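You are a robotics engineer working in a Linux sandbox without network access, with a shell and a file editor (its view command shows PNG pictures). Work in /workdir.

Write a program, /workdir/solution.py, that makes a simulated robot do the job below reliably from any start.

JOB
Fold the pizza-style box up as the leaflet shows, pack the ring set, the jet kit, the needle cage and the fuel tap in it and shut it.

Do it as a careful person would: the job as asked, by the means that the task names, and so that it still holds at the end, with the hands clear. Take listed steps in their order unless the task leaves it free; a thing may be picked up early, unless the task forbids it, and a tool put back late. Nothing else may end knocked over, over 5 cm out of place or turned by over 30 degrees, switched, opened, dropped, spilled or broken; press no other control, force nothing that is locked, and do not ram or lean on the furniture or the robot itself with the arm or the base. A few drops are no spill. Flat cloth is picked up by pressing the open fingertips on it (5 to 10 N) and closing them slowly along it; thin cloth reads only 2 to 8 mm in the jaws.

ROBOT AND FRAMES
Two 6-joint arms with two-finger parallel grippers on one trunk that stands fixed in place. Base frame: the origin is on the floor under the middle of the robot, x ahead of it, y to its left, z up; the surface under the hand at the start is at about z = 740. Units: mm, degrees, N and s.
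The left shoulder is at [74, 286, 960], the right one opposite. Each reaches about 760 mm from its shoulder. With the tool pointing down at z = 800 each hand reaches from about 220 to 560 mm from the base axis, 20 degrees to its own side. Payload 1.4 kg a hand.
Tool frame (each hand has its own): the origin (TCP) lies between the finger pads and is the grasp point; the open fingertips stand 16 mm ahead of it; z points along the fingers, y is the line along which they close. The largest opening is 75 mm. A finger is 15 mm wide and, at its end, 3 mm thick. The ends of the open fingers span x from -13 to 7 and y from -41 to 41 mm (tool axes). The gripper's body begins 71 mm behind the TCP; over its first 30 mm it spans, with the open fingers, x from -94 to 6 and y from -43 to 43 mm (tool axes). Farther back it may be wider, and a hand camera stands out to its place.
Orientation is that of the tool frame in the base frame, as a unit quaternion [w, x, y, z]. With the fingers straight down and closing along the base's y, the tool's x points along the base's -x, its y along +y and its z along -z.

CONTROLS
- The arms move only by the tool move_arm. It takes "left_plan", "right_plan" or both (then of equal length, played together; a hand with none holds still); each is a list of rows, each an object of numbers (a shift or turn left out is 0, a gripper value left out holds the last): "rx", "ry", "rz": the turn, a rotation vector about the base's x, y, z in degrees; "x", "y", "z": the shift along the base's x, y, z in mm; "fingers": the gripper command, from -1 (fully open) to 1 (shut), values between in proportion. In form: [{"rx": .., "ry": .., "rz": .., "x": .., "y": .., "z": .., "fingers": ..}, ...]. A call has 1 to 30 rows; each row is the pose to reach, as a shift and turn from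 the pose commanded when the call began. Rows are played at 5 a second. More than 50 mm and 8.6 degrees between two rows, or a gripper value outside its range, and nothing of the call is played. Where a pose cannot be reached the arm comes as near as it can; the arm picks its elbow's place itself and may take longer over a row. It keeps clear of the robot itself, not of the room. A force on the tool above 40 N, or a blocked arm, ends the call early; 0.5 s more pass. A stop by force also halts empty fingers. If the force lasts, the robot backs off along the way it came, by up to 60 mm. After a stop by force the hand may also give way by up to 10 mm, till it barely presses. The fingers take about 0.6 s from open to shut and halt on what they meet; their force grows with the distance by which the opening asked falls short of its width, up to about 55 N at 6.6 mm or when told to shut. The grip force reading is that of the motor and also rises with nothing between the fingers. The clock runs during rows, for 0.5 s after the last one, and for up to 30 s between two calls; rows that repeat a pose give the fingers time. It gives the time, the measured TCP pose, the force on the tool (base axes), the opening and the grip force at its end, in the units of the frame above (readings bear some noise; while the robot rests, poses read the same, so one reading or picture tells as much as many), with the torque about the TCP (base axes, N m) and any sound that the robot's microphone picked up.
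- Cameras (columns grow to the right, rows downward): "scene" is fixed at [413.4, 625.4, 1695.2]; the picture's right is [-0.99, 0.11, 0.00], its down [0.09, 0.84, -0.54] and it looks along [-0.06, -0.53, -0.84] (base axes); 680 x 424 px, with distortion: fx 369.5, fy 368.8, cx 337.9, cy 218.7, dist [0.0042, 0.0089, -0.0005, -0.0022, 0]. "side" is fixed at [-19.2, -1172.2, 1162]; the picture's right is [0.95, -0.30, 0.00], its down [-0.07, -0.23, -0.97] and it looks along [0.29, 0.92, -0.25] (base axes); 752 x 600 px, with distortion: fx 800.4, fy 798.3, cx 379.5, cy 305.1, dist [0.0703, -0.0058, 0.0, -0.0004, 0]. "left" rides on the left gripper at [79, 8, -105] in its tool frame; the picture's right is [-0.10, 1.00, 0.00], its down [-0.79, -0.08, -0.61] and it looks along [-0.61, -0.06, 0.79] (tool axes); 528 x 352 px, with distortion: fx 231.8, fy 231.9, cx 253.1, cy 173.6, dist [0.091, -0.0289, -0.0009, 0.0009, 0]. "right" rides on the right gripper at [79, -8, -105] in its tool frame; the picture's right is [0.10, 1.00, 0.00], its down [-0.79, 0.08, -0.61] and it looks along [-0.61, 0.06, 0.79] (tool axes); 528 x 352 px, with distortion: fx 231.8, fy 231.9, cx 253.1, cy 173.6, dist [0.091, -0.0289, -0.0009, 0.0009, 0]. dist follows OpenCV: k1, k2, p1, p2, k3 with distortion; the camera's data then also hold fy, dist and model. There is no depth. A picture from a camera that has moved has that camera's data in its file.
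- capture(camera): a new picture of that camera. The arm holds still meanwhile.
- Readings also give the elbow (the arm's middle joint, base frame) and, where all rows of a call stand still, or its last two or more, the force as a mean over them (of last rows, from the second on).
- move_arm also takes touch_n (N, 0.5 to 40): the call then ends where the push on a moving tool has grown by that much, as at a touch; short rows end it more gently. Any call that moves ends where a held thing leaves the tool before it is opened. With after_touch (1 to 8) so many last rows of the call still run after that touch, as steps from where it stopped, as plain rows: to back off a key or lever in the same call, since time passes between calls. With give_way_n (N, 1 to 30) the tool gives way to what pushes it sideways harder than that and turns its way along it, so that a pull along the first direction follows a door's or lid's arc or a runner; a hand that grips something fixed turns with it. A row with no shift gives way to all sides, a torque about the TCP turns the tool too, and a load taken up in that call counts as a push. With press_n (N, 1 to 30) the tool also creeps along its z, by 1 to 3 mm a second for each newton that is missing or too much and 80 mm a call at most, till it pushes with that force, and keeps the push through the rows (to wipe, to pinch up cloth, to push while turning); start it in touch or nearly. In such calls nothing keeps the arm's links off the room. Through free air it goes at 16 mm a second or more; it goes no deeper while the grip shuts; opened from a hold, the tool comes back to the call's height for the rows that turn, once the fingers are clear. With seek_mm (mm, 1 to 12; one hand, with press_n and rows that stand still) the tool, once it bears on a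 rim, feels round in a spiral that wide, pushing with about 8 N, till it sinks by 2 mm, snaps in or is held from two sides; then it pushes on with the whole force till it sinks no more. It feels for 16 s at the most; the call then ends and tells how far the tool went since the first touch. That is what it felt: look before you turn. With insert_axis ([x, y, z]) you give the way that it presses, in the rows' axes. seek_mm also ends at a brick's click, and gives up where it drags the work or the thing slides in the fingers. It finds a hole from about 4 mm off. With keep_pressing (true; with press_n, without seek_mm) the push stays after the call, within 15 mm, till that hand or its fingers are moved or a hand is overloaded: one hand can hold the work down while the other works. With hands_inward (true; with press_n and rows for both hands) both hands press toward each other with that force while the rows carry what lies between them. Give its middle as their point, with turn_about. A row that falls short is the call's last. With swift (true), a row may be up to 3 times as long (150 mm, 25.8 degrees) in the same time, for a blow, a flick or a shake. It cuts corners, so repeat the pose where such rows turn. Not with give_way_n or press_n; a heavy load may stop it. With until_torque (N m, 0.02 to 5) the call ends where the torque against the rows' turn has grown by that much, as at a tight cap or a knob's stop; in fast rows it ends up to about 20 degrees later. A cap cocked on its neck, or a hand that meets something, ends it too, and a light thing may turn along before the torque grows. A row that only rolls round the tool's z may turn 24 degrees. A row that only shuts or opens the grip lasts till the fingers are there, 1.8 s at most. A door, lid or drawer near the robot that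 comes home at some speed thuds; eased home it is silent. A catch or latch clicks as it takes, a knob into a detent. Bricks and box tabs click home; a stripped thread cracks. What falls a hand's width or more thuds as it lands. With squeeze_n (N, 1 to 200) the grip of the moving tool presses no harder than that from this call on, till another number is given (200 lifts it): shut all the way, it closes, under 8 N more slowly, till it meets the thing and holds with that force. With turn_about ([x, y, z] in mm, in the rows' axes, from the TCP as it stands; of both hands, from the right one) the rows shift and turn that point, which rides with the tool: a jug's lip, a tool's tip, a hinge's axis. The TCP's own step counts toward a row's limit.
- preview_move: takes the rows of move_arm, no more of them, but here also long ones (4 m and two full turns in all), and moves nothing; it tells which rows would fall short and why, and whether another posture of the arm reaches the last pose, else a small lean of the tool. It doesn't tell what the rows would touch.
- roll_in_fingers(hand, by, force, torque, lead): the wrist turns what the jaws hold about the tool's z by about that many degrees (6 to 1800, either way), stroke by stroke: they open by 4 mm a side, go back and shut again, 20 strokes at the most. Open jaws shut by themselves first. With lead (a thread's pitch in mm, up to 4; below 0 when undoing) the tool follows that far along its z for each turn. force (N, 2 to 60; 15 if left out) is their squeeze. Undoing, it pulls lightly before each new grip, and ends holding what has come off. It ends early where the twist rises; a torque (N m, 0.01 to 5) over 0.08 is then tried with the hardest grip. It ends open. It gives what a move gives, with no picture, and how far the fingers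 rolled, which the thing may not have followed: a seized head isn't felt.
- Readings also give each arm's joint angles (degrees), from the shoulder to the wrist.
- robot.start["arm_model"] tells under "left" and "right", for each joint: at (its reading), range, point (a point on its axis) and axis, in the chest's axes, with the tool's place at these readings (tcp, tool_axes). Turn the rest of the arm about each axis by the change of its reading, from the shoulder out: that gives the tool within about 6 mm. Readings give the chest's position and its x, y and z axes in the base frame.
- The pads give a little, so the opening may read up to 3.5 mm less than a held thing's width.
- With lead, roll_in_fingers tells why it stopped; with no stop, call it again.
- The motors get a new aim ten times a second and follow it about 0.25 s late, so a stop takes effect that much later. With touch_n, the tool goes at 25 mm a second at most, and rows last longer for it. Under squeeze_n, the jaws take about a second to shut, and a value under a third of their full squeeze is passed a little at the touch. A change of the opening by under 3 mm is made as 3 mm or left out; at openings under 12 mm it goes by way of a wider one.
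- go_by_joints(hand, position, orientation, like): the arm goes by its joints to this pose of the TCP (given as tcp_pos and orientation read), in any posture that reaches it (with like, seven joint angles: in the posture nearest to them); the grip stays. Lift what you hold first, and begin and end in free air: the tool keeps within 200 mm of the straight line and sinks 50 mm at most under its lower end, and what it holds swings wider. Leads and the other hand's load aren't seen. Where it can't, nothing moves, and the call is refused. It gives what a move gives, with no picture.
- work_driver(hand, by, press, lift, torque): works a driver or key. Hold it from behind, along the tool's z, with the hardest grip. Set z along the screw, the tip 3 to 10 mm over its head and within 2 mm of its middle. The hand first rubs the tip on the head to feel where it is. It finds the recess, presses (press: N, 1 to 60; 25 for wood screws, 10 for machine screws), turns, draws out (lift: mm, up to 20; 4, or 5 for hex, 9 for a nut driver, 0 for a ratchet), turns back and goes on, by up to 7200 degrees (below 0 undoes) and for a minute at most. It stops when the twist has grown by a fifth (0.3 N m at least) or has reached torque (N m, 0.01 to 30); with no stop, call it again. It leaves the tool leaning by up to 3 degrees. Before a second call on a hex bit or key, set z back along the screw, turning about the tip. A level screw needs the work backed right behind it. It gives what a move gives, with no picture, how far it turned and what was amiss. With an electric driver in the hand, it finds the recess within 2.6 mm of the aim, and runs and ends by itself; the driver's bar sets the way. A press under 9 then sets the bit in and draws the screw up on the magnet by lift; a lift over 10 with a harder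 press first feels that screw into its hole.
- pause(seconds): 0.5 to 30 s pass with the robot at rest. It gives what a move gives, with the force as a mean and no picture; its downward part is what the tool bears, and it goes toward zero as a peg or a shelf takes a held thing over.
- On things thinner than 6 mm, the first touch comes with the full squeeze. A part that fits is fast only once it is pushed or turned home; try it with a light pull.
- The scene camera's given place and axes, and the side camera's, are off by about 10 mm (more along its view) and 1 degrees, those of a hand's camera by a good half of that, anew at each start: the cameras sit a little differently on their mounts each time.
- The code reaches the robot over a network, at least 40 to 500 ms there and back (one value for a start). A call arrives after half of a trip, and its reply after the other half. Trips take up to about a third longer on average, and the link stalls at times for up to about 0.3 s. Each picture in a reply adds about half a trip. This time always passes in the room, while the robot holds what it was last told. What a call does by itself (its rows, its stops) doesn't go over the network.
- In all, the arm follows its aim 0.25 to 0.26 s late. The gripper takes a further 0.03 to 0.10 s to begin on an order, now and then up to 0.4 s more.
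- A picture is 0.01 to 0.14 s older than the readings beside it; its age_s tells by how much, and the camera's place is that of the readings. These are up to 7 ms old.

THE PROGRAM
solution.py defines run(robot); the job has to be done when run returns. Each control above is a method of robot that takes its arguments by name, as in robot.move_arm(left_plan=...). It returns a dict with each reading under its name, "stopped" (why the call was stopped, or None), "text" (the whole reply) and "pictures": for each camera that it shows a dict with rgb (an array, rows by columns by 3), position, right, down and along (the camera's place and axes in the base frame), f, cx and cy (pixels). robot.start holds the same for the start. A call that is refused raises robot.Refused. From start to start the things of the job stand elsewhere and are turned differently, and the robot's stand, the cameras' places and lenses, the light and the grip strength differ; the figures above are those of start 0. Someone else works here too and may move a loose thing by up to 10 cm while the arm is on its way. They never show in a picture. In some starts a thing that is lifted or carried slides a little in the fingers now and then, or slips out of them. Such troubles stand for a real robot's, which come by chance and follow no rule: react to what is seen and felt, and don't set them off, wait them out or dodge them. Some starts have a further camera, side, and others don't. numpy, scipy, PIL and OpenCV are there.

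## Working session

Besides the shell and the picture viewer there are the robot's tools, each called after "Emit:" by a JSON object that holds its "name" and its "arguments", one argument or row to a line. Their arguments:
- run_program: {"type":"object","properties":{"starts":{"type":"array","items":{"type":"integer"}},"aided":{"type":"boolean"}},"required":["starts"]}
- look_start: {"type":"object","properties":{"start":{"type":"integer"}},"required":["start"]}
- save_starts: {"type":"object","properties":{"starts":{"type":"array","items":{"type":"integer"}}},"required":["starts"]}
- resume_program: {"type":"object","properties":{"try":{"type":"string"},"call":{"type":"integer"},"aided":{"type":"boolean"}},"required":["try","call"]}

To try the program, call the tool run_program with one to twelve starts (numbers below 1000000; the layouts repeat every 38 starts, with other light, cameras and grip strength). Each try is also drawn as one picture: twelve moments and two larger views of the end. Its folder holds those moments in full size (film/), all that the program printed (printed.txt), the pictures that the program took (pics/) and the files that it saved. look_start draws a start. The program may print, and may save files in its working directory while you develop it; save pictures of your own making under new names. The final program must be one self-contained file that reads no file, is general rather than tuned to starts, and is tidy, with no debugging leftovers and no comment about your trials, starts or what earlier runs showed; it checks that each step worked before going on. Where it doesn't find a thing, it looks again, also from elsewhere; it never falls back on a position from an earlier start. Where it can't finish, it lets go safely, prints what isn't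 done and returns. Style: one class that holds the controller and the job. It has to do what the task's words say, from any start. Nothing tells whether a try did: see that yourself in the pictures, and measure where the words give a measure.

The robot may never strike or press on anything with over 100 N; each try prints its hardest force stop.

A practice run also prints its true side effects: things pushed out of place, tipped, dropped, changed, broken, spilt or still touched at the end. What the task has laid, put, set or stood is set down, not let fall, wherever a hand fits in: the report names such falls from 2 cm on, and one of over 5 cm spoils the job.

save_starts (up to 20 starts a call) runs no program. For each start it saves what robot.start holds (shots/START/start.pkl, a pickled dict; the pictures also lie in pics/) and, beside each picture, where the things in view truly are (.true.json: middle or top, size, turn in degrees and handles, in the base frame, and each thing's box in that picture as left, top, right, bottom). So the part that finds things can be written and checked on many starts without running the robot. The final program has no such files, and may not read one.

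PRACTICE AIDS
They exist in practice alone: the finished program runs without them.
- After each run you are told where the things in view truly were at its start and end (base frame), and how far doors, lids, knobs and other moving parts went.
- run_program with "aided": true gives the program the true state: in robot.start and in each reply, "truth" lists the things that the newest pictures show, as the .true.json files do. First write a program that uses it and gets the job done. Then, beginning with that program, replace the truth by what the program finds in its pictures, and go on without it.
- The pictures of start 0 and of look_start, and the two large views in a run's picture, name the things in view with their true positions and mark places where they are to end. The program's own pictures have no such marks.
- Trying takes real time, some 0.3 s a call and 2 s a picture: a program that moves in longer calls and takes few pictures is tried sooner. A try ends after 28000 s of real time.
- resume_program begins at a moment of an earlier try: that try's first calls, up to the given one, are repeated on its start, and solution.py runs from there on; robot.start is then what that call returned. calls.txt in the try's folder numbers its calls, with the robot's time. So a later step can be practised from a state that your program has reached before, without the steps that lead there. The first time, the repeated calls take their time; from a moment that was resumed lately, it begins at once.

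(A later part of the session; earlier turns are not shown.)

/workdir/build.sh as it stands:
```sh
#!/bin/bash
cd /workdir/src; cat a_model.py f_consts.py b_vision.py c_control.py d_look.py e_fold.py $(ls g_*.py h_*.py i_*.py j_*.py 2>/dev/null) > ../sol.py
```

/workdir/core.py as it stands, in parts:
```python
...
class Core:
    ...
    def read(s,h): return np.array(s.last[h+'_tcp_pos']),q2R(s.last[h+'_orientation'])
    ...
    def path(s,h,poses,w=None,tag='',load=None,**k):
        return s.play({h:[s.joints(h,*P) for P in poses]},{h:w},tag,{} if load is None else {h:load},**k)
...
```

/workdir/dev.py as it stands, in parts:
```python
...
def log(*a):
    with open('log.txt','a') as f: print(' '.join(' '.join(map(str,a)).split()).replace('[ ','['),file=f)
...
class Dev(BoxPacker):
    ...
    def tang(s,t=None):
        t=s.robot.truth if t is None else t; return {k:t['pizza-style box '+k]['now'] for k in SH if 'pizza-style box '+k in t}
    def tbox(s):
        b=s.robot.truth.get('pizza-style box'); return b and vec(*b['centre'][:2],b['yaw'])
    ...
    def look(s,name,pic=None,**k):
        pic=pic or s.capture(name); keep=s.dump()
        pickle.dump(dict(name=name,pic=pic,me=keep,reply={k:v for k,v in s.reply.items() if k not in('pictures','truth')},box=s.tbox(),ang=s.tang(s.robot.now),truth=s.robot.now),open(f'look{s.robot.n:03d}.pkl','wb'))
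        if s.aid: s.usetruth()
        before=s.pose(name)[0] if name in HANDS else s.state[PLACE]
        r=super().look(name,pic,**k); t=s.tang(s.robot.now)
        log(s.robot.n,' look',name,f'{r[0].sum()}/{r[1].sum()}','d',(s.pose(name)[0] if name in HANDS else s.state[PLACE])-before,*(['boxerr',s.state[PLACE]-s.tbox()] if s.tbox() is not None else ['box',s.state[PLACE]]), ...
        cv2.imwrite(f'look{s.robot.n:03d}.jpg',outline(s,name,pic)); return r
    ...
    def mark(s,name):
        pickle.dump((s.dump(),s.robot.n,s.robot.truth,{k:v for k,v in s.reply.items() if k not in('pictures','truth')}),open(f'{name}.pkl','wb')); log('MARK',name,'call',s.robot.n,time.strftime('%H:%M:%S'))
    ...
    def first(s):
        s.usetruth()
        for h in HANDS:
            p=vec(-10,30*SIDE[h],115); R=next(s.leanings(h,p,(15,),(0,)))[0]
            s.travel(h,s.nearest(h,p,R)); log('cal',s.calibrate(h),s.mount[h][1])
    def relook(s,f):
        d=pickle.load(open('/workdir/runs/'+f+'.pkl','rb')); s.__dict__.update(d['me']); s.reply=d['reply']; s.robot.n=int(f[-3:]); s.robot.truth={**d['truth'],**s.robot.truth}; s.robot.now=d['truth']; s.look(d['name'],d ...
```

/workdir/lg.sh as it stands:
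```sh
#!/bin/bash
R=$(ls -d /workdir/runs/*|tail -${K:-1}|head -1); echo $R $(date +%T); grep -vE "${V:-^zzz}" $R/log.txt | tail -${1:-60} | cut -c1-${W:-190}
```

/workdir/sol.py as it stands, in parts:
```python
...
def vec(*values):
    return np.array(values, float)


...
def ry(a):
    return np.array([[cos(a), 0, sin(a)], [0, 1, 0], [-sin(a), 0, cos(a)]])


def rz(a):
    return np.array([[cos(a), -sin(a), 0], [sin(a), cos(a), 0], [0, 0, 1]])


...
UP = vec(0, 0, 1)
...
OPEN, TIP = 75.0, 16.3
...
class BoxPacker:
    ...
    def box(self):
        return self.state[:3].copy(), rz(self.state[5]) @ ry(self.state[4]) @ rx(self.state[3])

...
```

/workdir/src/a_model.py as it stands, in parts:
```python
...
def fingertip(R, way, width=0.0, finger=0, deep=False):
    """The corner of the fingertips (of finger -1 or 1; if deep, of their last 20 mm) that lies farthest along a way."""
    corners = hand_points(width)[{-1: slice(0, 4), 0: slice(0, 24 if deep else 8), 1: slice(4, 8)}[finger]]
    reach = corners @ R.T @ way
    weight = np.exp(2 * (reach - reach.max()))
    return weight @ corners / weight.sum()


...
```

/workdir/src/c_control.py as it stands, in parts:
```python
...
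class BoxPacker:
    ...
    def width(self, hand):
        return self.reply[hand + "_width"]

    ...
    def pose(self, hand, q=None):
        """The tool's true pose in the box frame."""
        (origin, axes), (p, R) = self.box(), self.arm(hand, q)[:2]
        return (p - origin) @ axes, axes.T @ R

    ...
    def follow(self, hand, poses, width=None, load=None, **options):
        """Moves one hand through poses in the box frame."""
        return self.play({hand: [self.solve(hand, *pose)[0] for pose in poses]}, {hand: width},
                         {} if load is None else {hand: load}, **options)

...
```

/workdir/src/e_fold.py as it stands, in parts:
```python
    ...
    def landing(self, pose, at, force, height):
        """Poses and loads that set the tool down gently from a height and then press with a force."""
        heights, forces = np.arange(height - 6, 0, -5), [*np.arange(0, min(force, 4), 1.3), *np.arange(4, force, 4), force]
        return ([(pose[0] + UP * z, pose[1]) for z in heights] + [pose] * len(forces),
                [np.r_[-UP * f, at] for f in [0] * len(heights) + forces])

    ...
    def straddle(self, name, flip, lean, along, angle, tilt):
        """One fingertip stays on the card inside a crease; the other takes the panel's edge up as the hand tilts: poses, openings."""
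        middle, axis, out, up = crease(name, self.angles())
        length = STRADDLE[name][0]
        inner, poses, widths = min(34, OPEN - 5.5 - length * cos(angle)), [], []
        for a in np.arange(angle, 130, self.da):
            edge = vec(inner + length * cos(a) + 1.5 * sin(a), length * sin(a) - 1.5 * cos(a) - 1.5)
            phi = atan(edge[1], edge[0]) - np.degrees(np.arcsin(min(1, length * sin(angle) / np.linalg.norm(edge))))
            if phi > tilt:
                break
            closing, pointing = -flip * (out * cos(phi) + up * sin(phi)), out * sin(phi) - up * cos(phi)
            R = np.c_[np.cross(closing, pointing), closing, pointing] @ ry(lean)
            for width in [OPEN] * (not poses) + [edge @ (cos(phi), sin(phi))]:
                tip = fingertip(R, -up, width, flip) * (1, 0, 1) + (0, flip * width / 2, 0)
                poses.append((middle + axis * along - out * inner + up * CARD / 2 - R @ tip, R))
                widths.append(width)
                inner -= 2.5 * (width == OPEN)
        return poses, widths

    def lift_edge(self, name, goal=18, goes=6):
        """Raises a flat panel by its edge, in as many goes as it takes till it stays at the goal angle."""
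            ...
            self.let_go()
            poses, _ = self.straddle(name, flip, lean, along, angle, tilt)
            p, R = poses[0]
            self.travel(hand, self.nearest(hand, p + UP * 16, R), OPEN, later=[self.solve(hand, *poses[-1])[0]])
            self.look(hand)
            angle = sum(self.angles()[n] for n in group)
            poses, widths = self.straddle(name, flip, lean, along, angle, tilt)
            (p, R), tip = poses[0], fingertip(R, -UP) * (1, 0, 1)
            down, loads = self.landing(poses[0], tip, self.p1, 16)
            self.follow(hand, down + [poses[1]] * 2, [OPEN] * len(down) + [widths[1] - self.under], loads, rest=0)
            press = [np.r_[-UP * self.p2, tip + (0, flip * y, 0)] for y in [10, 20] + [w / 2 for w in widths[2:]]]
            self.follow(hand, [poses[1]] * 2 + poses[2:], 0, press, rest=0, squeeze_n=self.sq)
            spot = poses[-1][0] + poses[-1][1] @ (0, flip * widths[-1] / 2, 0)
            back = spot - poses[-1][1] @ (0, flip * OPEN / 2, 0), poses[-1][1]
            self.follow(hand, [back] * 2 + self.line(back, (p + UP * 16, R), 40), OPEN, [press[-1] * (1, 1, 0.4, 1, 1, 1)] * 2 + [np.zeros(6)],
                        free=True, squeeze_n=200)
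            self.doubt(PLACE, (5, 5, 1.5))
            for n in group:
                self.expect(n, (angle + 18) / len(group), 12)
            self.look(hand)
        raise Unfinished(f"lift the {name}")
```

Emit:
{"name": "resume_program", "arguments": {
  "try": "022_start7",
  "call": 14,
  "aided": true
}}

```text
start 7: the program ran to its end; ended at 50 s after 15 calls; force stops 0; side effects: po box is still touched; picture: runs/023_start7/film.png
truly, at the start (base frame, mm): pizza-style box middle [380.0, 66.0, 741.0], turned 10.0 degrees; ring set middle [274.0, -379.0, 749.0], turned 7.0 degrees; pizza-style box inside top [379.0, 67.0, 743.0], turned 10.0 degrees; jet kit middle [302.0, -273.0, 750.0], turned 102.0 degrees; needle cage middle [389.0, -245.0, 750.0], turned -100.0 degrees; fuel tap middle [463.0, -367.0, 750.0], turned -101.0 degrees; pizza-style box left side middle [270.0, 47.0, 741.0], turned to 0.0 degrees (shut 90.0, open 0.0); pizza-style box left front ear middle [289.0, -69.0, 741.0], turned to -0.0 degrees (shut 90.0, open 0.0); pizza-style box front wall middle [399.0, -49.0, 741.0], turned to -0.0 degrees (shut 90.0, open 0.0); pizza-style box wall top middle [403.0, -77.0, 741.0], turned to -0.0 degrees (shut 90.0, open 0.0); pizza-style box inner wall middle [408.0, -104.0, 741.0], turned to 0.0 degrees (shut 90.0, open 0.0); pizza-style box left back ear middle [251.0, 161.0, 741.0], turned to 0.0 degrees (shut 90.0, open 0.0); pizza-style box back wall middle [360.0, 180.0, 741.0], turned to -0.0 degrees (shut 90.0, open 0.0); pizza-style box right side middle [489.0, 84.0, 741.0], turned to 0.0 degrees (shut 90.0, open 0.0); pizza-style box right front ear middle [508.0, -32.0, 741.0], turned to -0.0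 degrees (shut 90.0, open 0.0); pizza-style box right back ear middle [470.0, 198.0, 741.0], turned to 0.0 degrees (shut 90.0, open 0.0)
truly, at the end (base frame, mm): pizza-style box middle [382.0, 65.0, 741.0], turned 9.0 degrees; ring set middle [274.0, -379.0, 749.0], turned 7.0 degrees; pizza-style box inside top [381.0, 67.0, 743.0], turned 9.0 degrees; jet kit middle [302.0, -273.0, 750.0], turned 102.0 degrees; needle cage middle [389.0, -245.0, 750.0], turned -100.0 degrees; fuel tap middle [463.0, -367.0, 750.0], turned -101.0 degrees; pizza-style box right side middle [491.0, 83.0, 742.0], turned to 1.3 degrees (shut 90.0, open 0.0); pizza-style box right back ear middle [472.0, 197.0, 742.0], turned to 0.1 degrees (shut 90.0, open 0.0); pizza-style box right front ear middle [510.0, -33.0, 742.0], turned to 0.0 degrees (shut 90.0, open 0.0); pizza-style box back wall middle [363.0, 180.0, 741.0], turned to 0.1 degrees (shut 90.0, open 0.0); pizza-style box front wall middle [401.0, -50.0, 742.0], turned to 0.2 degrees (shut 90.0, open 0.0); pizza-style box wall top middle [405.0, -77.0, 742.0], turned to -0.0 degrees (shut 90.0, open 0.0); pizza-style box inner wall middle [410.0, -104.0, 742.0], turned to -0.0 degrees (shut 90.0, open 0.0); pizza-style box left side middle [272.0, 47.0, 742.0], turned to 0.0 degrees (shut 90.0, open 0.0); pizza-style box right lid wing middle [444.0, 309.0, 742.0], turned to 0.1 degrees (shut 90.0, open 0.0); leaflet middle [681.0, 207.0, 873.0], turned -97.0 degrees
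truly, parts that move: pizza-style box left side turns from 90 (shut) to 0 (open) degrees: 0 at the start, 0 to 0 on the way, 0 at the end; pizza-style box left front ear turns from 90 (shut) to 0 (open) degrees: -0 at the start, -0 to -0 on the way, 0 at the end; pizza-style box front wall turns from 90 (shut) to 0 (open) degrees: -0 at the start, -0 to 0.3 on the way, 0.2 at the end; pizza-style box wall top turns from 90 (shut) to 0 (open) degrees: -0 at the start, -0 to -0 on the way, -0 at the end; pizza-style box inner wall turns from 90 (shut) to 0 (open) degrees: 0 at the start, 0 to 0 on the way, -0 at the end; pizza-style box left back ear turns from 90 (shut) to 0 (open) degrees: 0 at the start, 0 to 0.1 on the way, 0.1 at the end; pizza-style box back wall turns from 90 (shut) to 0 (open) degrees: -0 at the start, -0 to 0.1 on the way, 0.1 at the end; pizza-style box right side turns from 90 (shut) to 0 (open) degrees: 0 at the start, 0 to 1.3 on the way, 1.3 at the end
```

```bash
cd /workdir; W=170 ./lg.sh 75
```

```text
/workdir/runs/023_start7 07:48:12
start 07:47:03
14 look left 89/112 d [2.5 -1.7 -0.2] boxerr [-0.6 0.1 0.2] | 379 65 9
15 34s run l:[103 1 16] e[-1.3 1.7 -1.3] a[0 0 0] F[1 -3 15] w75/0 | 379 65 9
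in [65.3 0.8 1.6] out [140.1 1.4 -1.4] w 74.8 ff 0.1 RS 0.1 T [-2.2 -45.2 -7. ]
16 look left 58/87 d [1. -0.6 1.1] boxerr [-0.2 -0. 0.1] | 379 65 9
in [65.9 0.7 2.6] out [140.6 1.2 -0.3] w 74.8 ff 0.1 RS 0.1 T [-2.2 -45.2 -7. ]
17 36s run l:[103 0 18] e[-1.2 0.5 0 ] a[0 0 0] F[-8 7 13] w71/0 | 381 65 9
in [67.1 -0.1 2.9] out [138.5 -0.1 -0.2] w 71.4 ff 0.1 RS 0.1 T [-14.8 -48.3 9. ]
18 37s run l:[105 1 18] e[0.7 1.2 0.2] a[1 0 0] F[-4 3 14] w67/0 | 382 65 9
in [71. 0.6 3.1] out [138.2 0.7 0.1] w 67.3 ff 0.1 RS 0.0 T [-8.9 -49.2 5. ]
19 38s run l:[104 -1 17] e[-0.2 -0.4 -0.6] a[0 0 0] F[8 -5 12] w65/4 | 382 65 9
in [71.4 -0.9 2.2] out [136.2 -1.1 -0.5] w 64.9 ff 3.6 RS 0.2 T [8.2 32.1 5. ]
20 look left 61/80 d [2.3 0.9 0.3] boxerr [-0.6 -0.5 0.1] | 382 65 9
in [70.6 0.7 2.4] out [135.5 0.5 -0.1] w 64.9 ff 3.6 RS 0.2 T [8.2 32.1 5. ]
21 40s run l:[105 2 18] e[0.9 2.6 0 ] a[0 0 0] F[-7 6 14] w64/0 | 382 65 9
in [72.5 1.9 2.8] out [136.8 2.1 0.2] w 64.3 ff 0.2 RS 0.1 T [-12.8 -35.4 -8. ]
22 42s run l:[105 2 19] e[1.9 2.8 -0.6] a[0 0 0] F[8 -6 14] w64/0 | 382 65 9
in [72.4 2.1 2.2] out [136.7 2.3 2.3] w 64.3 ff 0.5 RS 1.3 T [8.9 55.3 -0. ]
23 43s run l:[104 2 20] e[1.9 2.6 -0.3] a[1 -1 0] F[7 -5 13] w64/0 | 382 65 9
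in [72.5 2.1 2.2] out [136.7 2. 5.4] w 64.3 ff 0.0 RS 1.3 T [4.6 54. -9. ]
24 44s run l:[103 2 21] e[2.2 2.4 -0.3] a[1 -1 0] F[7 -5 13] w64/0 | 382 65 9
in [72.6 2. 2.5] out [136.7 1.9 7.7] w 64.3 ff 0.1 RS 1.3 T [-3.6 53.2 -5. ]
25 45s run l:[102 2 23] e[1.8 2.7 -0.3] a[1 -1 0] F[7 -4 13] w64/0 | 382 65 9
in [72.2 2.2 2.4] out [136. 2.2 10.4] w 64.3 ff 0.0 RS 1.3 T [2.6 54.3 -6. ]
26 47s run l:[101 2 24] e[1.7 2.3 -0.2] a[1 -1 0] F[7 -4 14] w64/0 | 382 65 9
in [72. 1.8 2.6] out [135.5 1.8 12.8] w 64.3 ff 0.1 RS 1.3 T [1.8 55.4 -17. ]
27 48s run l:[100 2 25] e[1.7 2.4 -0.2] a[1 -1 0] F[5 -4 14] w64/0 | 382 65 9
in [72.1 2. 2.7] out [134.7 2. 15.4] w 63.9 ff 0.0 RS 1.3 T [4.8 54.9 -17. ]
28 49s run l:[99 2 26] e[1.8 2.6 -0.3] a[1 -1 0] F[5 -4 12] w64/0 | 382 65 9
in [72.1 2. 2.6] out [134.2 2.1 17.7] w 63.9 ff 0.1 RS 1.3 T [0.4 46.5 -11. ]
29 look left 52/67 d [-0.2 -0.7 0.8] boxerr [0. -0. 0.3] | 382 65 9
```

```bash
cd /workdir; cat > solution.py <<'E'
import sys; sys.path.insert(0,'/workdir')
from dev import *
def run(robot):
    s=Dev(robot); s.leaflet=(vec(575,220,740)),rz(-7)@ry(36),(vec(0,-210,0),vec(150,210,330))
    s.relook('022_start7/look014'); h='left'; flip=-1; s.da=3
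    def tips():
        p,R=s.pose(h); w=s.width(h); L=s.reply
        log('   in',(p+R@(0,flip*w/2,TIP)).round(1),'out',(p+R@(0,-flip*w/2,TIP)).round(1),'w',w,'ff',L[h+'_finger_force'],'RS',s.tang()['right side'],'T',vec(*L[h+'_torque'])@s.box()[1]*100)
    poses,widths=s.straddle('right side',flip,0,0,0,36); (p,R)=poses[0]; tip=fingertip(R,-UP)*(1,0,1)
    down,loads=s.landing(poses[0],tip+(0,flip*10,0),18,16); s.follow(h,down,OPEN,loads); tips()
    s.follow(h,[poses[1]]*2,63,loads[-1]); tips()
    s.follow(h,[poses[1]],0,loads[-1],squeeze_n=6,rest=0); tips()
    s.follow(h,[poses[1]],0,loads[-1],rest=0); tips()
    for k in (1,2,3,4,6,8,10,12,14,16):
        s.follow(h,[poses[k]],0,np.r_[-UP*18,tip+(0,flip*min(33,10+k*11),0)],rest=0); tips()
    s.look(h)
E
```

```text
(no output)
```

Emit:
{"name": "resume_program", "arguments": {
  "try": "022_start7",
  "call": 14,
  "aided": true
}}

```text
start 7: the program ran to its end; ended at 50 s after 15 calls; force stops 0; side effects: po box is still touched; picture: runs/024_start7/film.png
truly, at the start (base frame, mm): pizza-style box middle [380.0, 66.0, 741.0], turned 10.0 degrees; ring set middle [274.0, -379.0, 749.0], turned 7.0 degrees; pizza-style box inside top [379.0, 67.0, 743.0], turned 10.0 degrees; jet kit middle [302.0, -273.0, 750.0], turned 102.0 degrees; needle cage middle [389.0, -245.0, 750.0], turned -100.0 degrees; fuel tap middle [463.0, -367.0, 750.0], turned -101.0 degrees; pizza-style box left side middle [270.0, 47.0, 741.0], turned to 0.0 degrees (shut 90.0, open 0.0); pizza-style box left front ear middle [289.0, -69.0, 741.0], turned to -0.0 degrees (shut 90.0, open 0.0); pizza-style box front wall middle [399.0, -49.0, 741.0], turned to -0.0 degrees (shut 90.0, open 0.0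); pizza-style box wall top middle [403.0, -77.0, 741.0], turned to -0.0 degrees (shut 90.0, open 0.0); pizza-style box inner wall middle [408.0, -104.0, 741.0], turned to 0.0 degrees (shut 90.0, open 0.0); pizza-style box left back ear middle [251.0, 161.0, 741.0], turned to 0.0 degrees (shut 90.0, open 0.0); pizza-style box back wall middle [360.0, 180.0, 741.0], turned to -0.0 degrees (shut 90.0, open 0.0); pizza-style box right side middle [489.0, 84.0, 741.0], turned to 0.0 degrees (shut 90.0, open 0.0); pizza-style box right front ear middle [508.0, -32.0, 741.0], turned to -0.0 degrees (shut 90.0, open 0.0); pizza-style box right back ear middle [470.0, 198.0, 741.0], turned to 0.0 degrees (shut 90.0, open 0.0)
truly, at the end (base frame, mm): pizza-style box middle [389.0, 66.0, 741.0], turned 10.0 degrees; ring set middle [274.0, -379.0, 749.0], turned 7.0 degrees; pizza-style box inside top [389.0, 68.0, 743.0], turned 10.0 degrees; jet kit middle [302.0, -273.0, 750.0], turned 102.0 degrees; needle cage middle [389.0, -245.0, 750.0], turned -100.0 degrees; fuel tap middle [463.0, -367.0, 750.0], turned -101.0 degrees; pizza-style box right side middle [499.0, 85.0, 742.0], turned to 0.2 degrees (shut 90.0, open 0.0); pizza-style box right back ear middle [479.0, 199.0, 742.0], turned to 0.4 degrees (shut 90.0, open 0.0); pizza-style box right front ear middle [518.0, -31.0, 742.0], turned to 0.1 degrees (shut 90.0, open 0.0); pizza-style box back wall middle [369.0, 181.0, 742.0], turned to 0.1 degrees (shut 90.0, open 0.0); pizza-style box front wall middle [409.0, -49.0, 742.0], turned to 0.1 degrees (shut 90.0, open 0.0); pizza-style box wall top middle [413.0, -76.0, 742.0], turned to -0.0 degrees (shut 90.0, open 0.0); pizza-style box left side middle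 [279.0, 47.0, 742.0], turned to 0.0 degrees (shut 90.0, open 0.0); pizza-style box inner wall middle [418.0, -103.0, 742.0], turned to -0.0 degrees (shut 90.0, open 0.0); pizza-style box left back ear middle [260.0, 161.0, 742.0], turned to 0.4 degrees (shut 90.0, open 0.0); pizza-style box left front ear middle [300.0, -69.0, 742.0], turned to 0.2 degrees (shut 90.0, open 0.0)
truly, parts that move: pizza-style box left side turns from 90 (shut) to 0 (open) degrees: 0 at the start, 0 to 0 on the way, 0 at the end; pizza-style box left front ear turns from 90 (shut) to 0 (open) degrees: -0 at the start, -0 to 0.2 on the way, 0.2 at the end; pizza-style box front wall turns from 90 (shut) to 0 (open) degrees: -0 at the start, -0 to 0.5 on the way, 0.1 at the end; pizza-style box wall top turns from 90 (shut) to 0 (open) degrees: -0 at the start, -0 to -0 on the way, -0 at the end; pizza-style box inner wall turns from 90 (shut) to 0 (open) degrees: 0 at the start, 0 to 0 on the way, -0 at the end; pizza-style box left back ear turns from 90 (shut) to 0 (open) degrees: 0 at the start, 0 to 0.4 on the way, 0.4 at the end; pizza-style box back wall turns from 90 (shut) to 0 (open) degrees: -0 at the start, -0 to 0.2 on the way, 0.1 at the end; pizza-style box right side turns from 90 (shut) to 0 (open) degrees: 0 at the start, 0 to 9.6 on the way, 0.2 at the end
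```

```bash
cd /workdir; W=170 V=" run " ./lg.sh 75
```

```text
/workdir/runs/024_start7 07:50:55
start 07:49:40
14 look left 89/112 d [2.5 -1.7 -0.2] boxerr [-0.6 0.1 0.2] | 379 65 9
in [66. -0.9 0. ] out [141. -0.8 -3. ] w 75.1 ff 0.1 RS 0.1 T [3.8 -1.6 -9. ]
in [70. -1.2 0.3] out [135.5 -1.5 -2.6] w 65.6 ff 15.2 RS 0.3 T [2.1 32.1 13. ]
in [72.5 -0.4 -0.3] out [135.4 -0.4 -3.1] w 62.9 ff 7.6 RS 0.7 T [16.2 50.1 -8. ]
in [72.5 -0.4 0.1] out [135.3 -0.5 -2.7] w 62.9 ff 6.7 RS 0.6 T [4.8 61. 5. ]
in [73.2 0.4 -0. ] out [136.1 0.5 -2.8] w 62.9 ff 7.3 RS 0.7 T [2.2 51.3 -2. ]
in [72.9 -0.3 -0.2] out [135.5 -0.2 -0.2] w 62.6 ff 6.7 RS 3.8 T [6.5 84. -1. ]
in [72.6 -0.1 -0.2] out [135.2 -0.2 2.6] w 62.6 ff 5.9 RS 7.1 T [12.9 80. 3. ]
in [72.3 -0.2 -0.1] out [134.7 -0.1 5. ] w 62.6 ff 5.9 RS 9.6 T [10.9 86.4 -2. ]
in [72.1 -0.3 -0.2] out [132.5 -0.4 9.6] w 61.2 ff 0.1 RS 0.1 T [4.1 69.2 -6. ]
in [74.9 1.3 0. ] out [115.5 1.6 8.7] w 41.5 ff 0.0 RS 0.1 T [2.2 45.2 -0. ]
in [78.6 2.1 0.3] out [99.5 1.9 6.4] w 21.8 ff 0.1 RS 0.1 T [-5.1 25.1 -2. ]
in [81.8 2.4 0. ] out [81.8 2.4 0. ] w 0.0 ff 0.0 RS 0.2 T [-6.1 -0. -9. ]
in [81.7 2.4 0.4] out [81.7 2.4 0.4] w 0.0 ff 0.1 RS 0.2 T [-6.2 -1. -8. ]
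in [81.3 2.6 0.4] out [81.3 2.6 0.4] w 0.0 ff 0.0 RS 0.2 T [-4. 0.6 -17. ]
29 look left 39/47 d [1.9 -2.7 3.5] boxerr [0. 0. 0.2] | 389 66 10
```

```bash
cd /workdir; python3 - <<'E'
import re
t=open('src/e_fold.py').read()
t=t.replace("""                inner -= 2.5 * (width == OPEN)
""","""                inner -= 4 if width == OPEN else self.slide
""")
t=t.replace("""            down, loads = self.landing(poses[0], tip, self.p1, 16)
            self.follow(hand, down + [poses[1]] * 2, [OPEN] * len(down) + [widths[1] - self.under], loads, rest=0)
            press = [np.r_[-UP * self.p2, tip + (0, flip * y, 0)] for y in [10, 20] + [w / 2 for w in widths[2:]]]
            self.follow(hand, [poses[1]] * 2 + poses[2:], 0, press, rest=0, squeeze_n=self.sq)
""","""            down, loads = self.landing(poses[0], tip + (0, flip * 10, 0), self.p1, 16)
            press = [np.r_[-UP * self.p2, tip + (0, flip * y, 0)] for y in [12, 20] + [w / 2 for w in widths[2:]]]
            if self.sq:
                self.follow(hand, down + [poses[1]] * 2, [OPEN] * len(down) + [widths[1] - self.under], loads, rest=0)
                self.follow(hand, [poses[1]] * 2 + poses[2:], 0, press, rest=0, squeeze_n=self.sq)
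            else:
                self.follow(hand, down + [poses[1]] * 3 + poses[2:], [OPEN] * len(down) + [w - self.under for w in [widths[1]] * 3 + widths[2:]],
                            loads + loads[-1:] + press, rest=0)
""")
open('src/e_fold.py','w').write(t)
E
./build.sh; cat > solution.py <<'E'
import sys; sys.path.insert(0,'/workdir')
from dev import *
def run(robot):
    s=Dev(robot); s.leaflet=(vec(575,220,740) if abs(s.tbox()[2]-10)<3 else vec(750,160,740)),rz(-7)@ry(36),(vec(0,-210,0),vec(150,210,330))
    s.slide=0; s.first(); s.mark('cal'); k=int(robot.start['left_force'][0]*10+robot.start['right_force'][1]*10)
    for n in ('right side','lid flap','right lid wing','left lid wing','left side'):
        k+=1
        s.sq,s.p1,s.p2,s.under,s.slide,s.da=((14,18,24,2.5,0,6),(0,18,20,3,2.2,8))[k%2]
        try: s.lift_edge(n,10,1)
        except Unfinished as e: pass
        log('RES',n,'AB'[k%2],s.tang()[n])
E
python3 sim.py 7 | tail -8
```

```text
22 lift_edge left 7 [105. -1. 34.] [31. 67. 47. 67. 88. -49.] room 7 gap 338 clr 18
RES right side B 0.0
choose reach the lid flap's edge 15 18.0 left -1 0 0 36
27 travel left 17 [1. 321. 34.] [-18. 28. 121. 31. 88. -8.] room 3 gap 366 clr 23
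30 lift_edge left 13 [1. 322. 18.] [-18. 31. 121. 28. 88. -8.] room 44 gap 580 clr 18
33 lift_edge left 12 [1. 301. 32.] [4. 36. 117. 36. 123. 16.] room 41 gap 535 clr 20
36 lift_edge left 7 [1. 321. 34.] [-18. 28. 121. 31. 88. -8.] room 42 gap 538 clr 18
 0.7072145938873291Traceback (most recent call last):
  File "/workdir/sim.py", line 25, in <module>
    try: solution.run(Fake(int(sys.argv[1])))
         ~~~~~~~~~~~~^^^^^^^^^^^^^^^^^^^^^^^^
  File "/workdir/solution.py", line 11, in run
    log('RES',n,'AB'[k%2],s.tang()[n])
                          ~~~~~~~~^^^
KeyError: 'lid flap'
```

Emit:
{"name": "run_program", "arguments": {
  "starts": [7,3,45,41],
  "aided": true
}}

```text
start 7: the program ran to its end; ended at 88 s after 35 calls; force stops 0; side effects: none; picture: runs/025_start7/film.png
truly, at the start (base frame, mm): pizza-style box middle [380.0, 66.0, 741.0], turned 10.0 degrees; ring set middle [274.0, -379.0, 749.0], turned 7.0 degrees; pizza-style box inside top [379.0, 67.0, 743.0], turned 10.0 degrees; jet kit middle [302.0, -273.0, 750.0], turned 102.0 degrees; needle cage middle [389.0, -245.0, 750.0], turned -100.0 degrees; fuel tap middle [463.0, -367.0, 750.0], turned -101.0 degrees; pizza-style box left side middle [270.0, 47.0, 741.0], turned to 0.0 degrees (shut 90.0, open 0.0); pizza-style box left front ear middle [289.0, -69.0, 741.0], turned to -0.0 degrees (shut 90.0, open 0.0); pizza-style box front wall middle [399.0, -49.0, 741.0], turned to -0.0 degrees (shut 90.0, open 0.0); pizza-style box wall top middle [403.0, -77.0, 741.0], turned to -0.0 degrees (shut 90.0, open 0.0); pizza-style box inner wall middle [408.0, -104.0, 741.0], turned to 0.0 degrees (shut 90.0, open 0.0); pizza-style box left back ear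 middle [251.0, 161.0, 741.0], turned to 0.0 degrees (shut 90.0, open 0.0); pizza-style box back wall middle [360.0, 180.0, 741.0], turned to -0.0 degrees (shut 90.0, open 0.0); pizza-style box right side middle [489.0, 84.0, 741.0], turned to 0.0 degrees (shut 90.0, open 0.0); pizza-style box right front ear middle [508.0, -32.0, 741.0], turned to -0.0 degrees (shut 90.0, open 0.0); pizza-style box right back ear middle [470.0, 198.0, 741.0], turned to 0.0 degrees (shut 90.0, open 0.0)
truly, at the end (base frame, mm): pizza-style box middle [384.0, 60.0, 741.0], turned 10.0 degrees; ring set middle [274.0, -379.0, 749.0], turned 7.0 degrees; pizza-style box inside top [384.0, 62.0, 743.0], turned 10.0 degrees; jet kit middle [302.0, -273.0, 750.0], turned 102.0 degrees; needle cage middle [389.0, -245.0, 750.0], turned -100.0 degrees; fuel tap middle [463.0, -367.0, 750.0], turned -101.0 degrees; pizza-style box left side middle [275.0, 41.0, 742.0], turned to 0.1 degrees (shut 90.0, open 0.0); pizza-style box left back ear middle [254.0, 155.0, 742.0], turned to 0.5 degrees (shut 90.0, open 0.0); pizza-style box left front ear middle [295.0, -75.0, 742.0], turned to 0.4 degrees (shut 90.0, open 0.0); pizza-style box front wall middle [404.0, -54.0, 742.0], turned to 1.1 degrees (shut 90.0, open 0.0); pizza-style box back wall middle [363.0, 175.0, 742.0], turned to 0.2 degrees (shut 90.0, open 0.0); pizza-style box wall top middle [409.0, -81.0, 742.0], turned to -0.0 degrees (shut 90.0, open 0.0); pizza-style box inner wall middle [414.0, -109.0, 743.0], turned to -0.1 degrees (shut 90.0, open 0.0); pizza-style box right side middle [493.0, 80.0, 742.0], turned to 0.3 degrees (shut 90.0, open 0.0); pizza-style box left lid wing middle [244.0, 270.0, 742.0], turned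 to 1.1 degrees (shut 90.0, open 0.0); pizza-style box right back ear middle [473.0, 194.0, 742.0], turned to 0.3 degrees (shut 90.0, open 0.0)
truly, parts that move: pizza-style box left side turns from 90 (shut) to 0 (open) degrees: 0 at the start, 0 to 0.1 on the way, 0.1 at the end; pizza-style box left front ear turns from 90 (shut) to 0 (open) degrees: -0 at the start, -0 to 0.4 on the way, 0.4 at the end; pizza-style box front wall turns from 90 (shut) to 0 (open) degrees: -0 at the start, -0 to 1.1 on the way, 1.1 at the end; pizza-style box wall top turns from 90 (shut) to 0 (open) degrees: -0 at the start, -0 to -0 on the way, -0 at the end; pizza-style box inner wall turns from 90 (shut) to 0 (open) degrees: 0 at the start, -0.1 to 0 on the way, -0.1 at the end; pizza-style box left back ear turns from 90 (shut) to 0 (open) degrees: 0 at the start, 0 to 0.8 on the way, 0.5 at the end; pizza-style box back wall turns from 90 (shut) to 0 (open) degrees: -0 at the start, -0.5 to 0.2 on the way, 0.2 at the end; pizza-style box right side turns from 90 (shut) to 0 (open) degrees: 0 at the start, 0 to 0.3 on the way, 0.3 at the end

start 3: the program ran to its end; ended at 75 s after 34 calls; force stops 0; side effects: none; picture: runs/025_start3/film.png
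truly, at the start (base frame, mm): pizza-style box middle [387.0, 59.0, 741.0], turned 18.0 degrees; ring set middle [549.0, -201.0, 749.0], turned 53.0 degrees; pizza-style box inside top [386.0, 60.0, 743.0], turned 18.0 degrees; jet kit middle [442.0, -275.0, 750.0], turned -79.0 degrees; needle cage middle [357.0, -241.0, 750.0], turned -58.0 degrees; fuel tap middle [695.0, -167.0, 750.0], turned 169.0 degrees; pizza-style box left side middle [281.0, 24.0, 741.0], turned to 0.0 degrees (shut 90.0, open 0.0); pizza-style box left back ear middle [245.0, 135.0, 741.0], turned to 0.0 degrees (shut 90.0, open 0.0); pizza-style box left front ear middle [317.0, -87.0, 741.0], turned to -0.0 degrees (shut 90.0, open 0.0); pizza-style box back wall middle [351.0, 169.0, 741.0], turned to -0.0 degrees (shut 90.0, open 0.0); pizza-style box front wall middle [423.0, -52.0, 741.0], turned to -0.0 degrees (shut 90.0, open 0.0); pizza-style box inner wall middle [440.0, -104.0, 741.0], turned to -0.0 degrees (shut 90.0, open 0.0); pizza-style box wall top middle [431.0, -78.0, 741.0], turned to -0.0 degrees (shut 90.0, open 0.0); pizza-style box left lid wing middle [219.0, 247.0, 741.0], turned to 0.0 degrees (shut 90.0, open 0.0); pizza-style box right side middle [492.0, 93.0, 741.0], turned to -0.0 degrees (shut 90.0, open 0.0); pizza-style box lid middle [316.0, 275.0, 741.0], turned to -0.0 degrees (shut 90.0, open 0.0)
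truly, at the end (base frame, mm): pizza-style box middle [393.0, 52.0, 741.0], turned 18.0 degrees; ring set middle [549.0, -201.0, 749.0], turned 53.0 degrees; pizza-style box inside top [392.0, 53.0, 743.0], turned 18.0 degrees; jet kit middle [442.0, -275.0, 750.0], turned -79.0 degrees; needle cage middle [357.0, -241.0, 750.0], turned -58.0 degrees; fuel tap middle [695.0, -167.0, 750.0], turned 169.0 degrees; pizza-style box left back ear middle [252.0, 128.0, 748.0], turned to 0.1 degrees (shut 90.0, open 0.0); pizza-style box left side middle [287.0, 18.0, 748.0], turned to 14.6 degrees (shut 90.0, open 0.0); pizza-style box back wall middle [357.0, 162.0, 742.0], turned to 0.1 degrees (shut 90.0, open 0.0); pizza-style box left lid wing middle [226.0, 240.0, 745.0], turned to 10.5 degrees (shut 90.0, open 0.0); pizza-style box left front ear middle [323.0, -94.0, 748.0], turned to 0.2 degrees (shut 90.0, open 0.0); pizza-style box lid middle [323.0, 268.0, 742.0], turned to -0.1 degrees (shut 90.0, open 0.0); pizza-style box front wall middle [428.0, -59.0, 742.0], turned to 0.2 degrees (shut 90.0, open 0.0); pizza-style box right back ear middle [462.0, 195.0, 750.0], turned to 0.0 degrees (shut 90.0, open 0.0); pizza-style box right side middle [497.0, 85.0, 750.0], turned to 19.5 degrees (shut 90.0, open 0.0); pizza-style box wall top middle [436.0, -86.0, 742.0], turned to -0.0 degrees (shut 90.0, open 0.0)
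truly, parts that move: pizza-style box left side turns from 90 (shut) to 0 (open) degrees: 0 at the start, 0 to 14.6 on the way, 14.6 at the end; pizza-style box left back ear turns from 90 (shut) to 0 (open) degrees: 0 at the start, 0 to 0.1 on the way, 0.1 at the end; pizza-style box left front ear turns from 90 (shut) to 0 (open) degrees: -0 at the start, -0 to 0.2 on the way, 0.2 at the end; pizza-style box back wall turns from 90 (shut) to 0 (open) degrees: -0 at the start, -0.3 to 0.3 on the way, 0.1 at the end; pizza-style box front wall turns from 90 (shut) to 0 (open) degrees: -0 at the start, -0 to 0.2 on the way, 0.2 at the end; pizza-style box inner wall turns from 90 (shut) to 0 (open) degrees: -0 at the start, -0 to -0 on the way, -0 at the end; pizza-style box wall top turns from 90 (shut) to 0 (open) degrees: -0 at the start, -0 to -0 on the way, -0 at the end; pizza-style box left lid wing turns from 90 (shut) to 0 (open) degrees: 0 at the start, 0 to 10.5 on the way, 10.5 at the end

start 45: the program ran to its end; ended at 74 s after 33 calls; force stops 2, the hardest at 40 N; side effects: none; picture: runs/025_start45/film.png
truly, at the start (base frame, mm): pizza-style box middle [380.0, 66.0, 741.0], turned 10.0 degrees; ring set middle [274.0, -379.0, 749.0], turned 7.0 degrees; pizza-style box inside top [379.0, 67.0, 743.0], turned 10.0 degrees; jet kit middle [302.0, -273.0, 750.0], turned 102.0 degrees; needle cage middle [389.0, -245.0, 750.0], turned -100.0 degrees; fuel tap middle [463.0, -367.0, 750.0], turned -101.0 degrees; pizza-style box left front ear middle [289.0, -69.0, 741.0], turned to -0.0 degrees (shut 90.0, open 0.0); pizza-style box left side middle [270.0, 47.0, 741.0], turned to 0.0 degrees (shut 90.0, open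 0.0); pizza-style box front wall middle [399.0, -49.0, 741.0], turned to -0.0 degrees (shut 90.0, open 0.0); pizza-style box wall top middle [403.0, -77.0, 741.0], turned to -0.0 degrees (shut 90.0, open 0.0); pizza-style box inner wall middle [408.0, -104.0, 741.0], turned to 0.0 degrees (shut 90.0, open 0.0); pizza-style box left back ear middle [251.0, 161.0, 741.0], turned to 0.0 degrees (shut 90.0, open 0.0); pizza-style box back wall middle [360.0, 180.0, 741.0], turned to -0.0 degrees (shut 90.0, open 0.0); pizza-style box right front ear middle [508.0, -32.0, 741.0], turned to -0.0 degrees (shut 90.0, open 0.0); pizza-style box right side middle [489.0, 84.0, 741.0], turned to 0.0 degrees (shut 90.0, open 0.0); pizza-style box right back ear middle [470.0, 198.0, 741.0], turned to 0.0 degrees (shut 90.0, open 0.0)
truly, at the end (base frame, mm): pizza-style box middle [367.0, 63.0, 741.0], turned 11.0 degrees; ring set middle [274.0, -379.0, 749.0], turned 7.0 degrees; pizza-style box inside top [367.0, 65.0, 743.0], turned 11.0 degrees; jet kit middle [302.0, -273.0, 750.0], turned 102.0 degrees; needle cage middle [389.0, -245.0, 750.0], turned -100.0 degrees; fuel tap middle [463.0, -367.0, 750.0], turned -101.0 degrees; pizza-style box left side middle [258.0, 41.0, 742.0], turned to 0.7 degrees (shut 90.0, open 0.0); pizza-style box left front ear middle [281.0, -74.0, 742.0], turned to 0.2 degrees (shut 90.0, open 0.0); pizza-style box left back ear middle [236.0, 155.0, 742.0], turned to 0.2 degrees (shut 90.0, open 0.0); pizza-style box front wall middle [390.0, -51.0, 742.0], turned to 0.2 degrees (shut 90.0, open 0.0); pizza-style box back wall middle [344.0, 177.0, 741.0], turned to -0.0 degrees (shut 90.0, open 0.0); pizza-style box wall top middle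 [395.0, -78.0, 742.0], turned to -0.0 degrees (shut 90.0, open 0.0); pizza-style box inner wall middle [400.0, -105.0, 742.0], turned to -0.0 degrees (shut 90.0, open 0.0); pizza-style box right side middle [476.0, 85.0, 742.0], turned to 0.6 degrees (shut 90.0, open 0.0); pizza-style box left lid wing middle [223.0, 269.0, 742.0], turned to 0.4 degrees (shut 90.0, open 0.0); pizza-style box right front ear middle [499.0, -31.0, 742.0], turned to 0.2 degrees (shut 90.0, open 0.0)
truly, parts that move: pizza-style box left front ear turns from 90 (shut) to 0 (open) degrees: -0 at the start, -0 to 0.2 on the way, 0.2 at the end; pizza-style box left side turns from 90 (shut) to 0 (open) degrees: 0 at the start, 0 to 0.7 on the way, 0.7 at the end; pizza-style box front wall turns from 90 (shut) to 0 (open) degrees: -0 at the start, -0 to 0.3 on the way, 0.2 at the end; pizza-style box wall top turns from 90 (shut) to 0 (open) degrees: -0 at the start, -0 to -0 on the way, -0 at the end; pizza-style box inner wall turns from 90 (shut) to 0 (open) degrees: 0 at the start, 0 to 0 on the way, -0 at the end; pizza-style box left back ear turns from 90 (shut) to 0 (open) degrees: 0 at the start, 0 to 0.2 on the way, 0.2 at the end; pizza-style box back wall turns from 90 (shut) to 0 (open) degrees: -0 at the start, -0.4 to 0.1 on the way, -0 at the end; pizza-style box right front ear turns from 90 (shut) to 0 (open) degrees: -0 at the start, -0 to 0.2 on the way, 0.2 at the end

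start 41: the program ran to its end; ended at 72 s after 33 calls; force stops 1, the hardest at 40 N; side effects: none; picture: runs/025_start41/film.png
truly, at the start (base frame, mm): pizza-style box middle [387.0, 59.0, 741.0], turned 18.0 degrees; ring set middle [549.0, -201.0, 749.0], turned 53.0 degrees; pizza-style box inside top [386.0, 60.0, 743.0], turned 18.0 degrees; jet kit middle [442.0, -275.0, 750.0], turned -79.0 degrees; needle cage middle [357.0, -241.0, 750.0], turned -58.0 degrees; fuel tap middle [695.0, -167.0, 750.0], turned 169.0 degrees; pizza-style box left side middle [281.0, 24.0, 741.0], turned to 0.0 degrees (shut 90.0, open 0.0); pizza-style box left back ear middle [245.0, 135.0, 741.0], turned to 0.0 degrees (shut 90.0, open 0.0); pizza-style box left front ear middle [317.0, -87.0, 741.0], turned to -0.0 degrees (shut 90.0, open 0.0); pizza-style box back wall middle [351.0, 169.0, 741.0], turned to -0.0 degrees (shut 90.0, open 0.0); pizza-style box front wall middle [423.0, -52.0, 741.0], turned to -0.0 degrees (shut 90.0, open 0.0); pizza-style box inner wall middle [440.0, -104.0, 741.0], turned to -0.0 degrees (shut 90.0, open 0.0); pizza-style box wall top middle [431.0, -78.0, 741.0], turned to -0.0 degrees (shut 90.0, open 0.0); pizza-style box left lid wing middle [219.0, 247.0, 741.0], turned to 0.0 degrees (shut 90.0, open 0.0); pizza-style box right side middle [492.0, 93.0, 741.0], turned to -0.0 degrees (shut 90.0, open 0.0); pizza-style box lid middle [316.0, 275.0, 741.0], turned to -0.0 degrees (shut 90.0, open 0.0)
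truly, at the end (base frame, mm): pizza-style box middle [388.0, 59.0, 741.0], turned 19.0 degrees; ring set middle [549.0, -201.0, 749.0], turned 53.0 degrees; pizza-style box inside top [387.0, 61.0, 743.0], turned 19.0 degrees; jet kit middle [442.0, -275.0, 750.0], turned -79.0 degrees; needle cage middle [357.0, -241.0, 750.0], turned -58.0 degrees; fuel tap middle [695.0, -167.0, 750.0], turned 169.0 degrees; pizza-style box left side middle [282.0, 24.0, 742.0], turned to 0.4 degrees (shut 90.0, open 0.0); pizza-style box left back ear middle [246.0, 133.0, 742.0], turned to 0.4 degrees (shut 90.0, open 0.0); pizza-style box left front ear middle [320.0, -88.0, 742.0], turned to 0.3 degrees (shut 90.0, open 0.0); pizza-style box back wall middle [351.0, 169.0, 742.0], turned to 0.0 degrees (shut 90.0, open 0.0); pizza-style box front wall middle [425.0, -51.0, 742.0], turned to 0.5 degrees (shut 90.0, open 0.0); pizza-style box wall top middle [434.0, -78.0, 742.0], turned to -0.0 degrees (shut 90.0, open 0.0); pizza-style box inner wall middle [442.0, -104.0, 742.0], turned to -0.0 degrees (shut 90.0, open 0.0); pizza-style box right side middle [493.0, 94.0, 744.0], turned to 4.8 degrees (shut 90.0, open 0.0); pizza-style box left lid wing middle [219.0, 245.0, 742.0], turned to 1.3 degrees (shut 90.0, open 0.0); pizza-style box right back ear middle [456.0, 204.0, 744.0], turned to 0.2 degrees (shut 90.0, open 0.0)
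truly, parts that move: pizza-style box left side turns from 90 (shut) to 0 (open) degrees: 0 at the start, 0 to 0.4 on the way, 0.4 at the end; pizza-style box left back ear turns from 90 (shut) to 0 (open) degrees: 0 at the start, 0 to 0.4 on the way, 0.4 at the end; pizza-style box left front ear turns from 90 (shut) to 0 (open) degrees: -0 at the start, -0 to 0.3 on the way, 0.3 at the end; pizza-style box back wall turns from 90 (shut) to 0 (open) degrees: -0 at the start, -0.2 to 0.3 on the way, 0 at the end; pizza-style box front wall turns from 90 (shut) to 0 (open) degrees: -0 at the start, -0 to 0.7 on the way, 0.5 at the end; pizza-style box inner wall turns from 90 (shut) to 0 (open) degrees: -0 at the start, -0 to -0 on the way, -0 at the end; pizza-style box wall top turns from 90 (shut) to 0 (open) degrees: -0 at the start, -0 to -0 on the way, -0 at the end; pizza-style box left lid wing turns from 90 (shut) to 0 (open) degrees: 0 at the start, -0.5 to 1.3 on the way, 1.3 at the end
```

```bash
cd /workdir; for r in runs/025*; do echo $r; grep -E "RES|lift_edge" $r/log.txt | grep -v "w7[45]/" | cut -c1-130; done
```

```text
runs/025_start3
9 19s lift_edge l:[103 27 17] e[-2.6 -2 -1 ] a[0 0 0] F[-7 4 22] w67/1 | 390 60 18
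10 22s lift_edge l:[82 30 27] e[-4.5 0.4 -6.3] a[0 1 0] F[2 -1 27] w58/7 | 390 60 18 RS=49
RES right side A 19.6
15 34s lift_edge l:[1 308 28] e[0.6 -3.2 -3.2] a[-1 0 0] F[-1 2 24] w44/0 | 391 55 18 FL=7
RES lid flap B 6.7
20 46s lift_edge l:[91 236 15] e[-1.4 -1.5 -2.4] a[0 0 0] F[-6 0 22] w67/0 | 392 55 18
21 48s lift_edge l:[66 238 24] e[-4.8 0.1 -7.7] a[-1 1 0] F[3 1 26] w52/7 | 392 55 18 RW=58
RES right lid wing A 25.5
26 60s lift_edge l:[-78 205 28] e[3 -1.9 -2.6] a[0 -1 -1] F[-2 1 23] w44/0 | 395 53 18 LW=10
RES left lid wing B 10.5
31 70s lift_edge l:[-103 62 14] e[2.7 2.3 -3.4] a[1 -2 0] F[2 -2 19] w68/4 | 394 52 18
32 73s lift_edge l:[-81 61 30] e[5.6 1.6 -3.9] a[-1 -1 -1] F[2 3 27] w53/0 | 394 52 18 LS=15
RES left side A 14.6
runs/025_start41
9 19s lift_edge l:[89 30 27] e[-5.1 0.8 -4.6] a[-1 2 0] F[2 -1 24] w48/0 | 387 59 18 RS=5
RES right side B 4.7
14 30s lift_edge l:[35 324 18] e[-0.4 1.2 -1.2] a[1 0 0] F[-1 -2 23] w67/2 | 386 61 18
15 33s lift_edge l:[36 305 32] e[0.7 3.7 -1.7] a[1 0 0] F[-1 4 27] w51/5 | 386 62 18 FL=56
RES lid flap A 24.4
20 45s lift_edge l:[70 239 22] e[-10.6 2 -7.4] a[0 3 0] F[-2 1 26] w45/0 | 386 58 18
RES right lid wing B 0.4
25 55s lift_edge l:[-91 198 15] e[1.3 -4.8 -2 ] a[-1 -2 1] F[3 -4 18] w68/9 | 386 58 18
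26 58s lift_edge l:[-57 197 21] e[14.2 -5.8 -11.7] a[-5 1 -3] F[0 4 26] w20/0 | 383 56 18
RES left lid wing A 1.3
31 69s lift_edge l:[-105 -2 24] e[-0.9 -0.6 0.5] a[0 0 0] F[3 -5 3] w52/0 | 385 57 18 ['stopped in row 19 (left hand): the force o
RES left side B 0.4
runs/025_start45
9 21s lift_edge l:[108 2 18] e[0.6 1.3 -0.6] a[0 0 0] F[0 0 2] w60/3 | 382 66 10 ['stopped in row 16 (left hand): the force on the
RES right side B 0.7
14 33s lift_edge l:[-6 322 19] e[-6.6 -0.3 -0.1] a[0 1 -1] F[-4 -3 22] w68/7 | 381 69 10
15 36s lift_edge l:[-6 303 32] e[-6.6 1.7 -1.5] a[2 1 1] F[0 1 26] w50/6 | 381 66 10 FL=56
RES lid flap A 26.6
20 49s lift_edge l:[70 238 24] e[-10.9 0.2 -6.1] a[0 3 0] F[2 1 21] w45/0 | 381 63 10 RW=2
RES right lid wing B 1.7
26 60s lift_edge l:[-95 238 17] e[0.1 -0.7 0.2] a[0 0 0] F[-1 -2 21] w69/5 | 380 63 10 ["left hand out of reach, approached as far
RES left lid wing A 0.4
31 71s lift_edge l:[-109 -4 20] e[-0.8 -0.7 0.4] a[0 0 0] F[1 -2 2] w60/4 | 370 62 12 ['stopped in row 15 (left hand): the force o
RES left side B 0.7
runs/025_start7
9 23s lift_edge l:[88 3 25] e[-6 4.1 -5.9] a[0 2 0] F[1 -1 24] w51/0 | 381 66 10
RES right side B 0.1
14 36s lift_edge l:[0 323 17] e[-0.5 0.8 -1.8] a[1 0 0] F[-3 -4 21] w68/6 | 381 68 10
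15 39s lift_edge l:[0 305 30] e[-0.5 4.2 -3.5] a[2 0 1] F[-3 3 23] w50/4 | 381 67 10 FL=56
RES lid flap A 24.7
20 52s lift_edge l:[72 239 24] e[-8.9 1.7 -6.2] a[0 2 1] F[3 2 19] w44/0 | 381 62 10 RW=4
RES right lid wing B 4.0
27 68s lift_edge l:[-95 238 17] e[0.1 -0.5 0.2] a[0 0 0] F[-3 0 11] w60/8 | 381 61 10 ["left hand out of reach, approached as far 
RES left lid wing A 1.1
33 85s lift_edge l:[-92 -1 29] e[2 -0.5 -1.9] a[0 -1 -1] F[-3 1 25] w51/0 | 384 60 10
RES left side B 0.1
```

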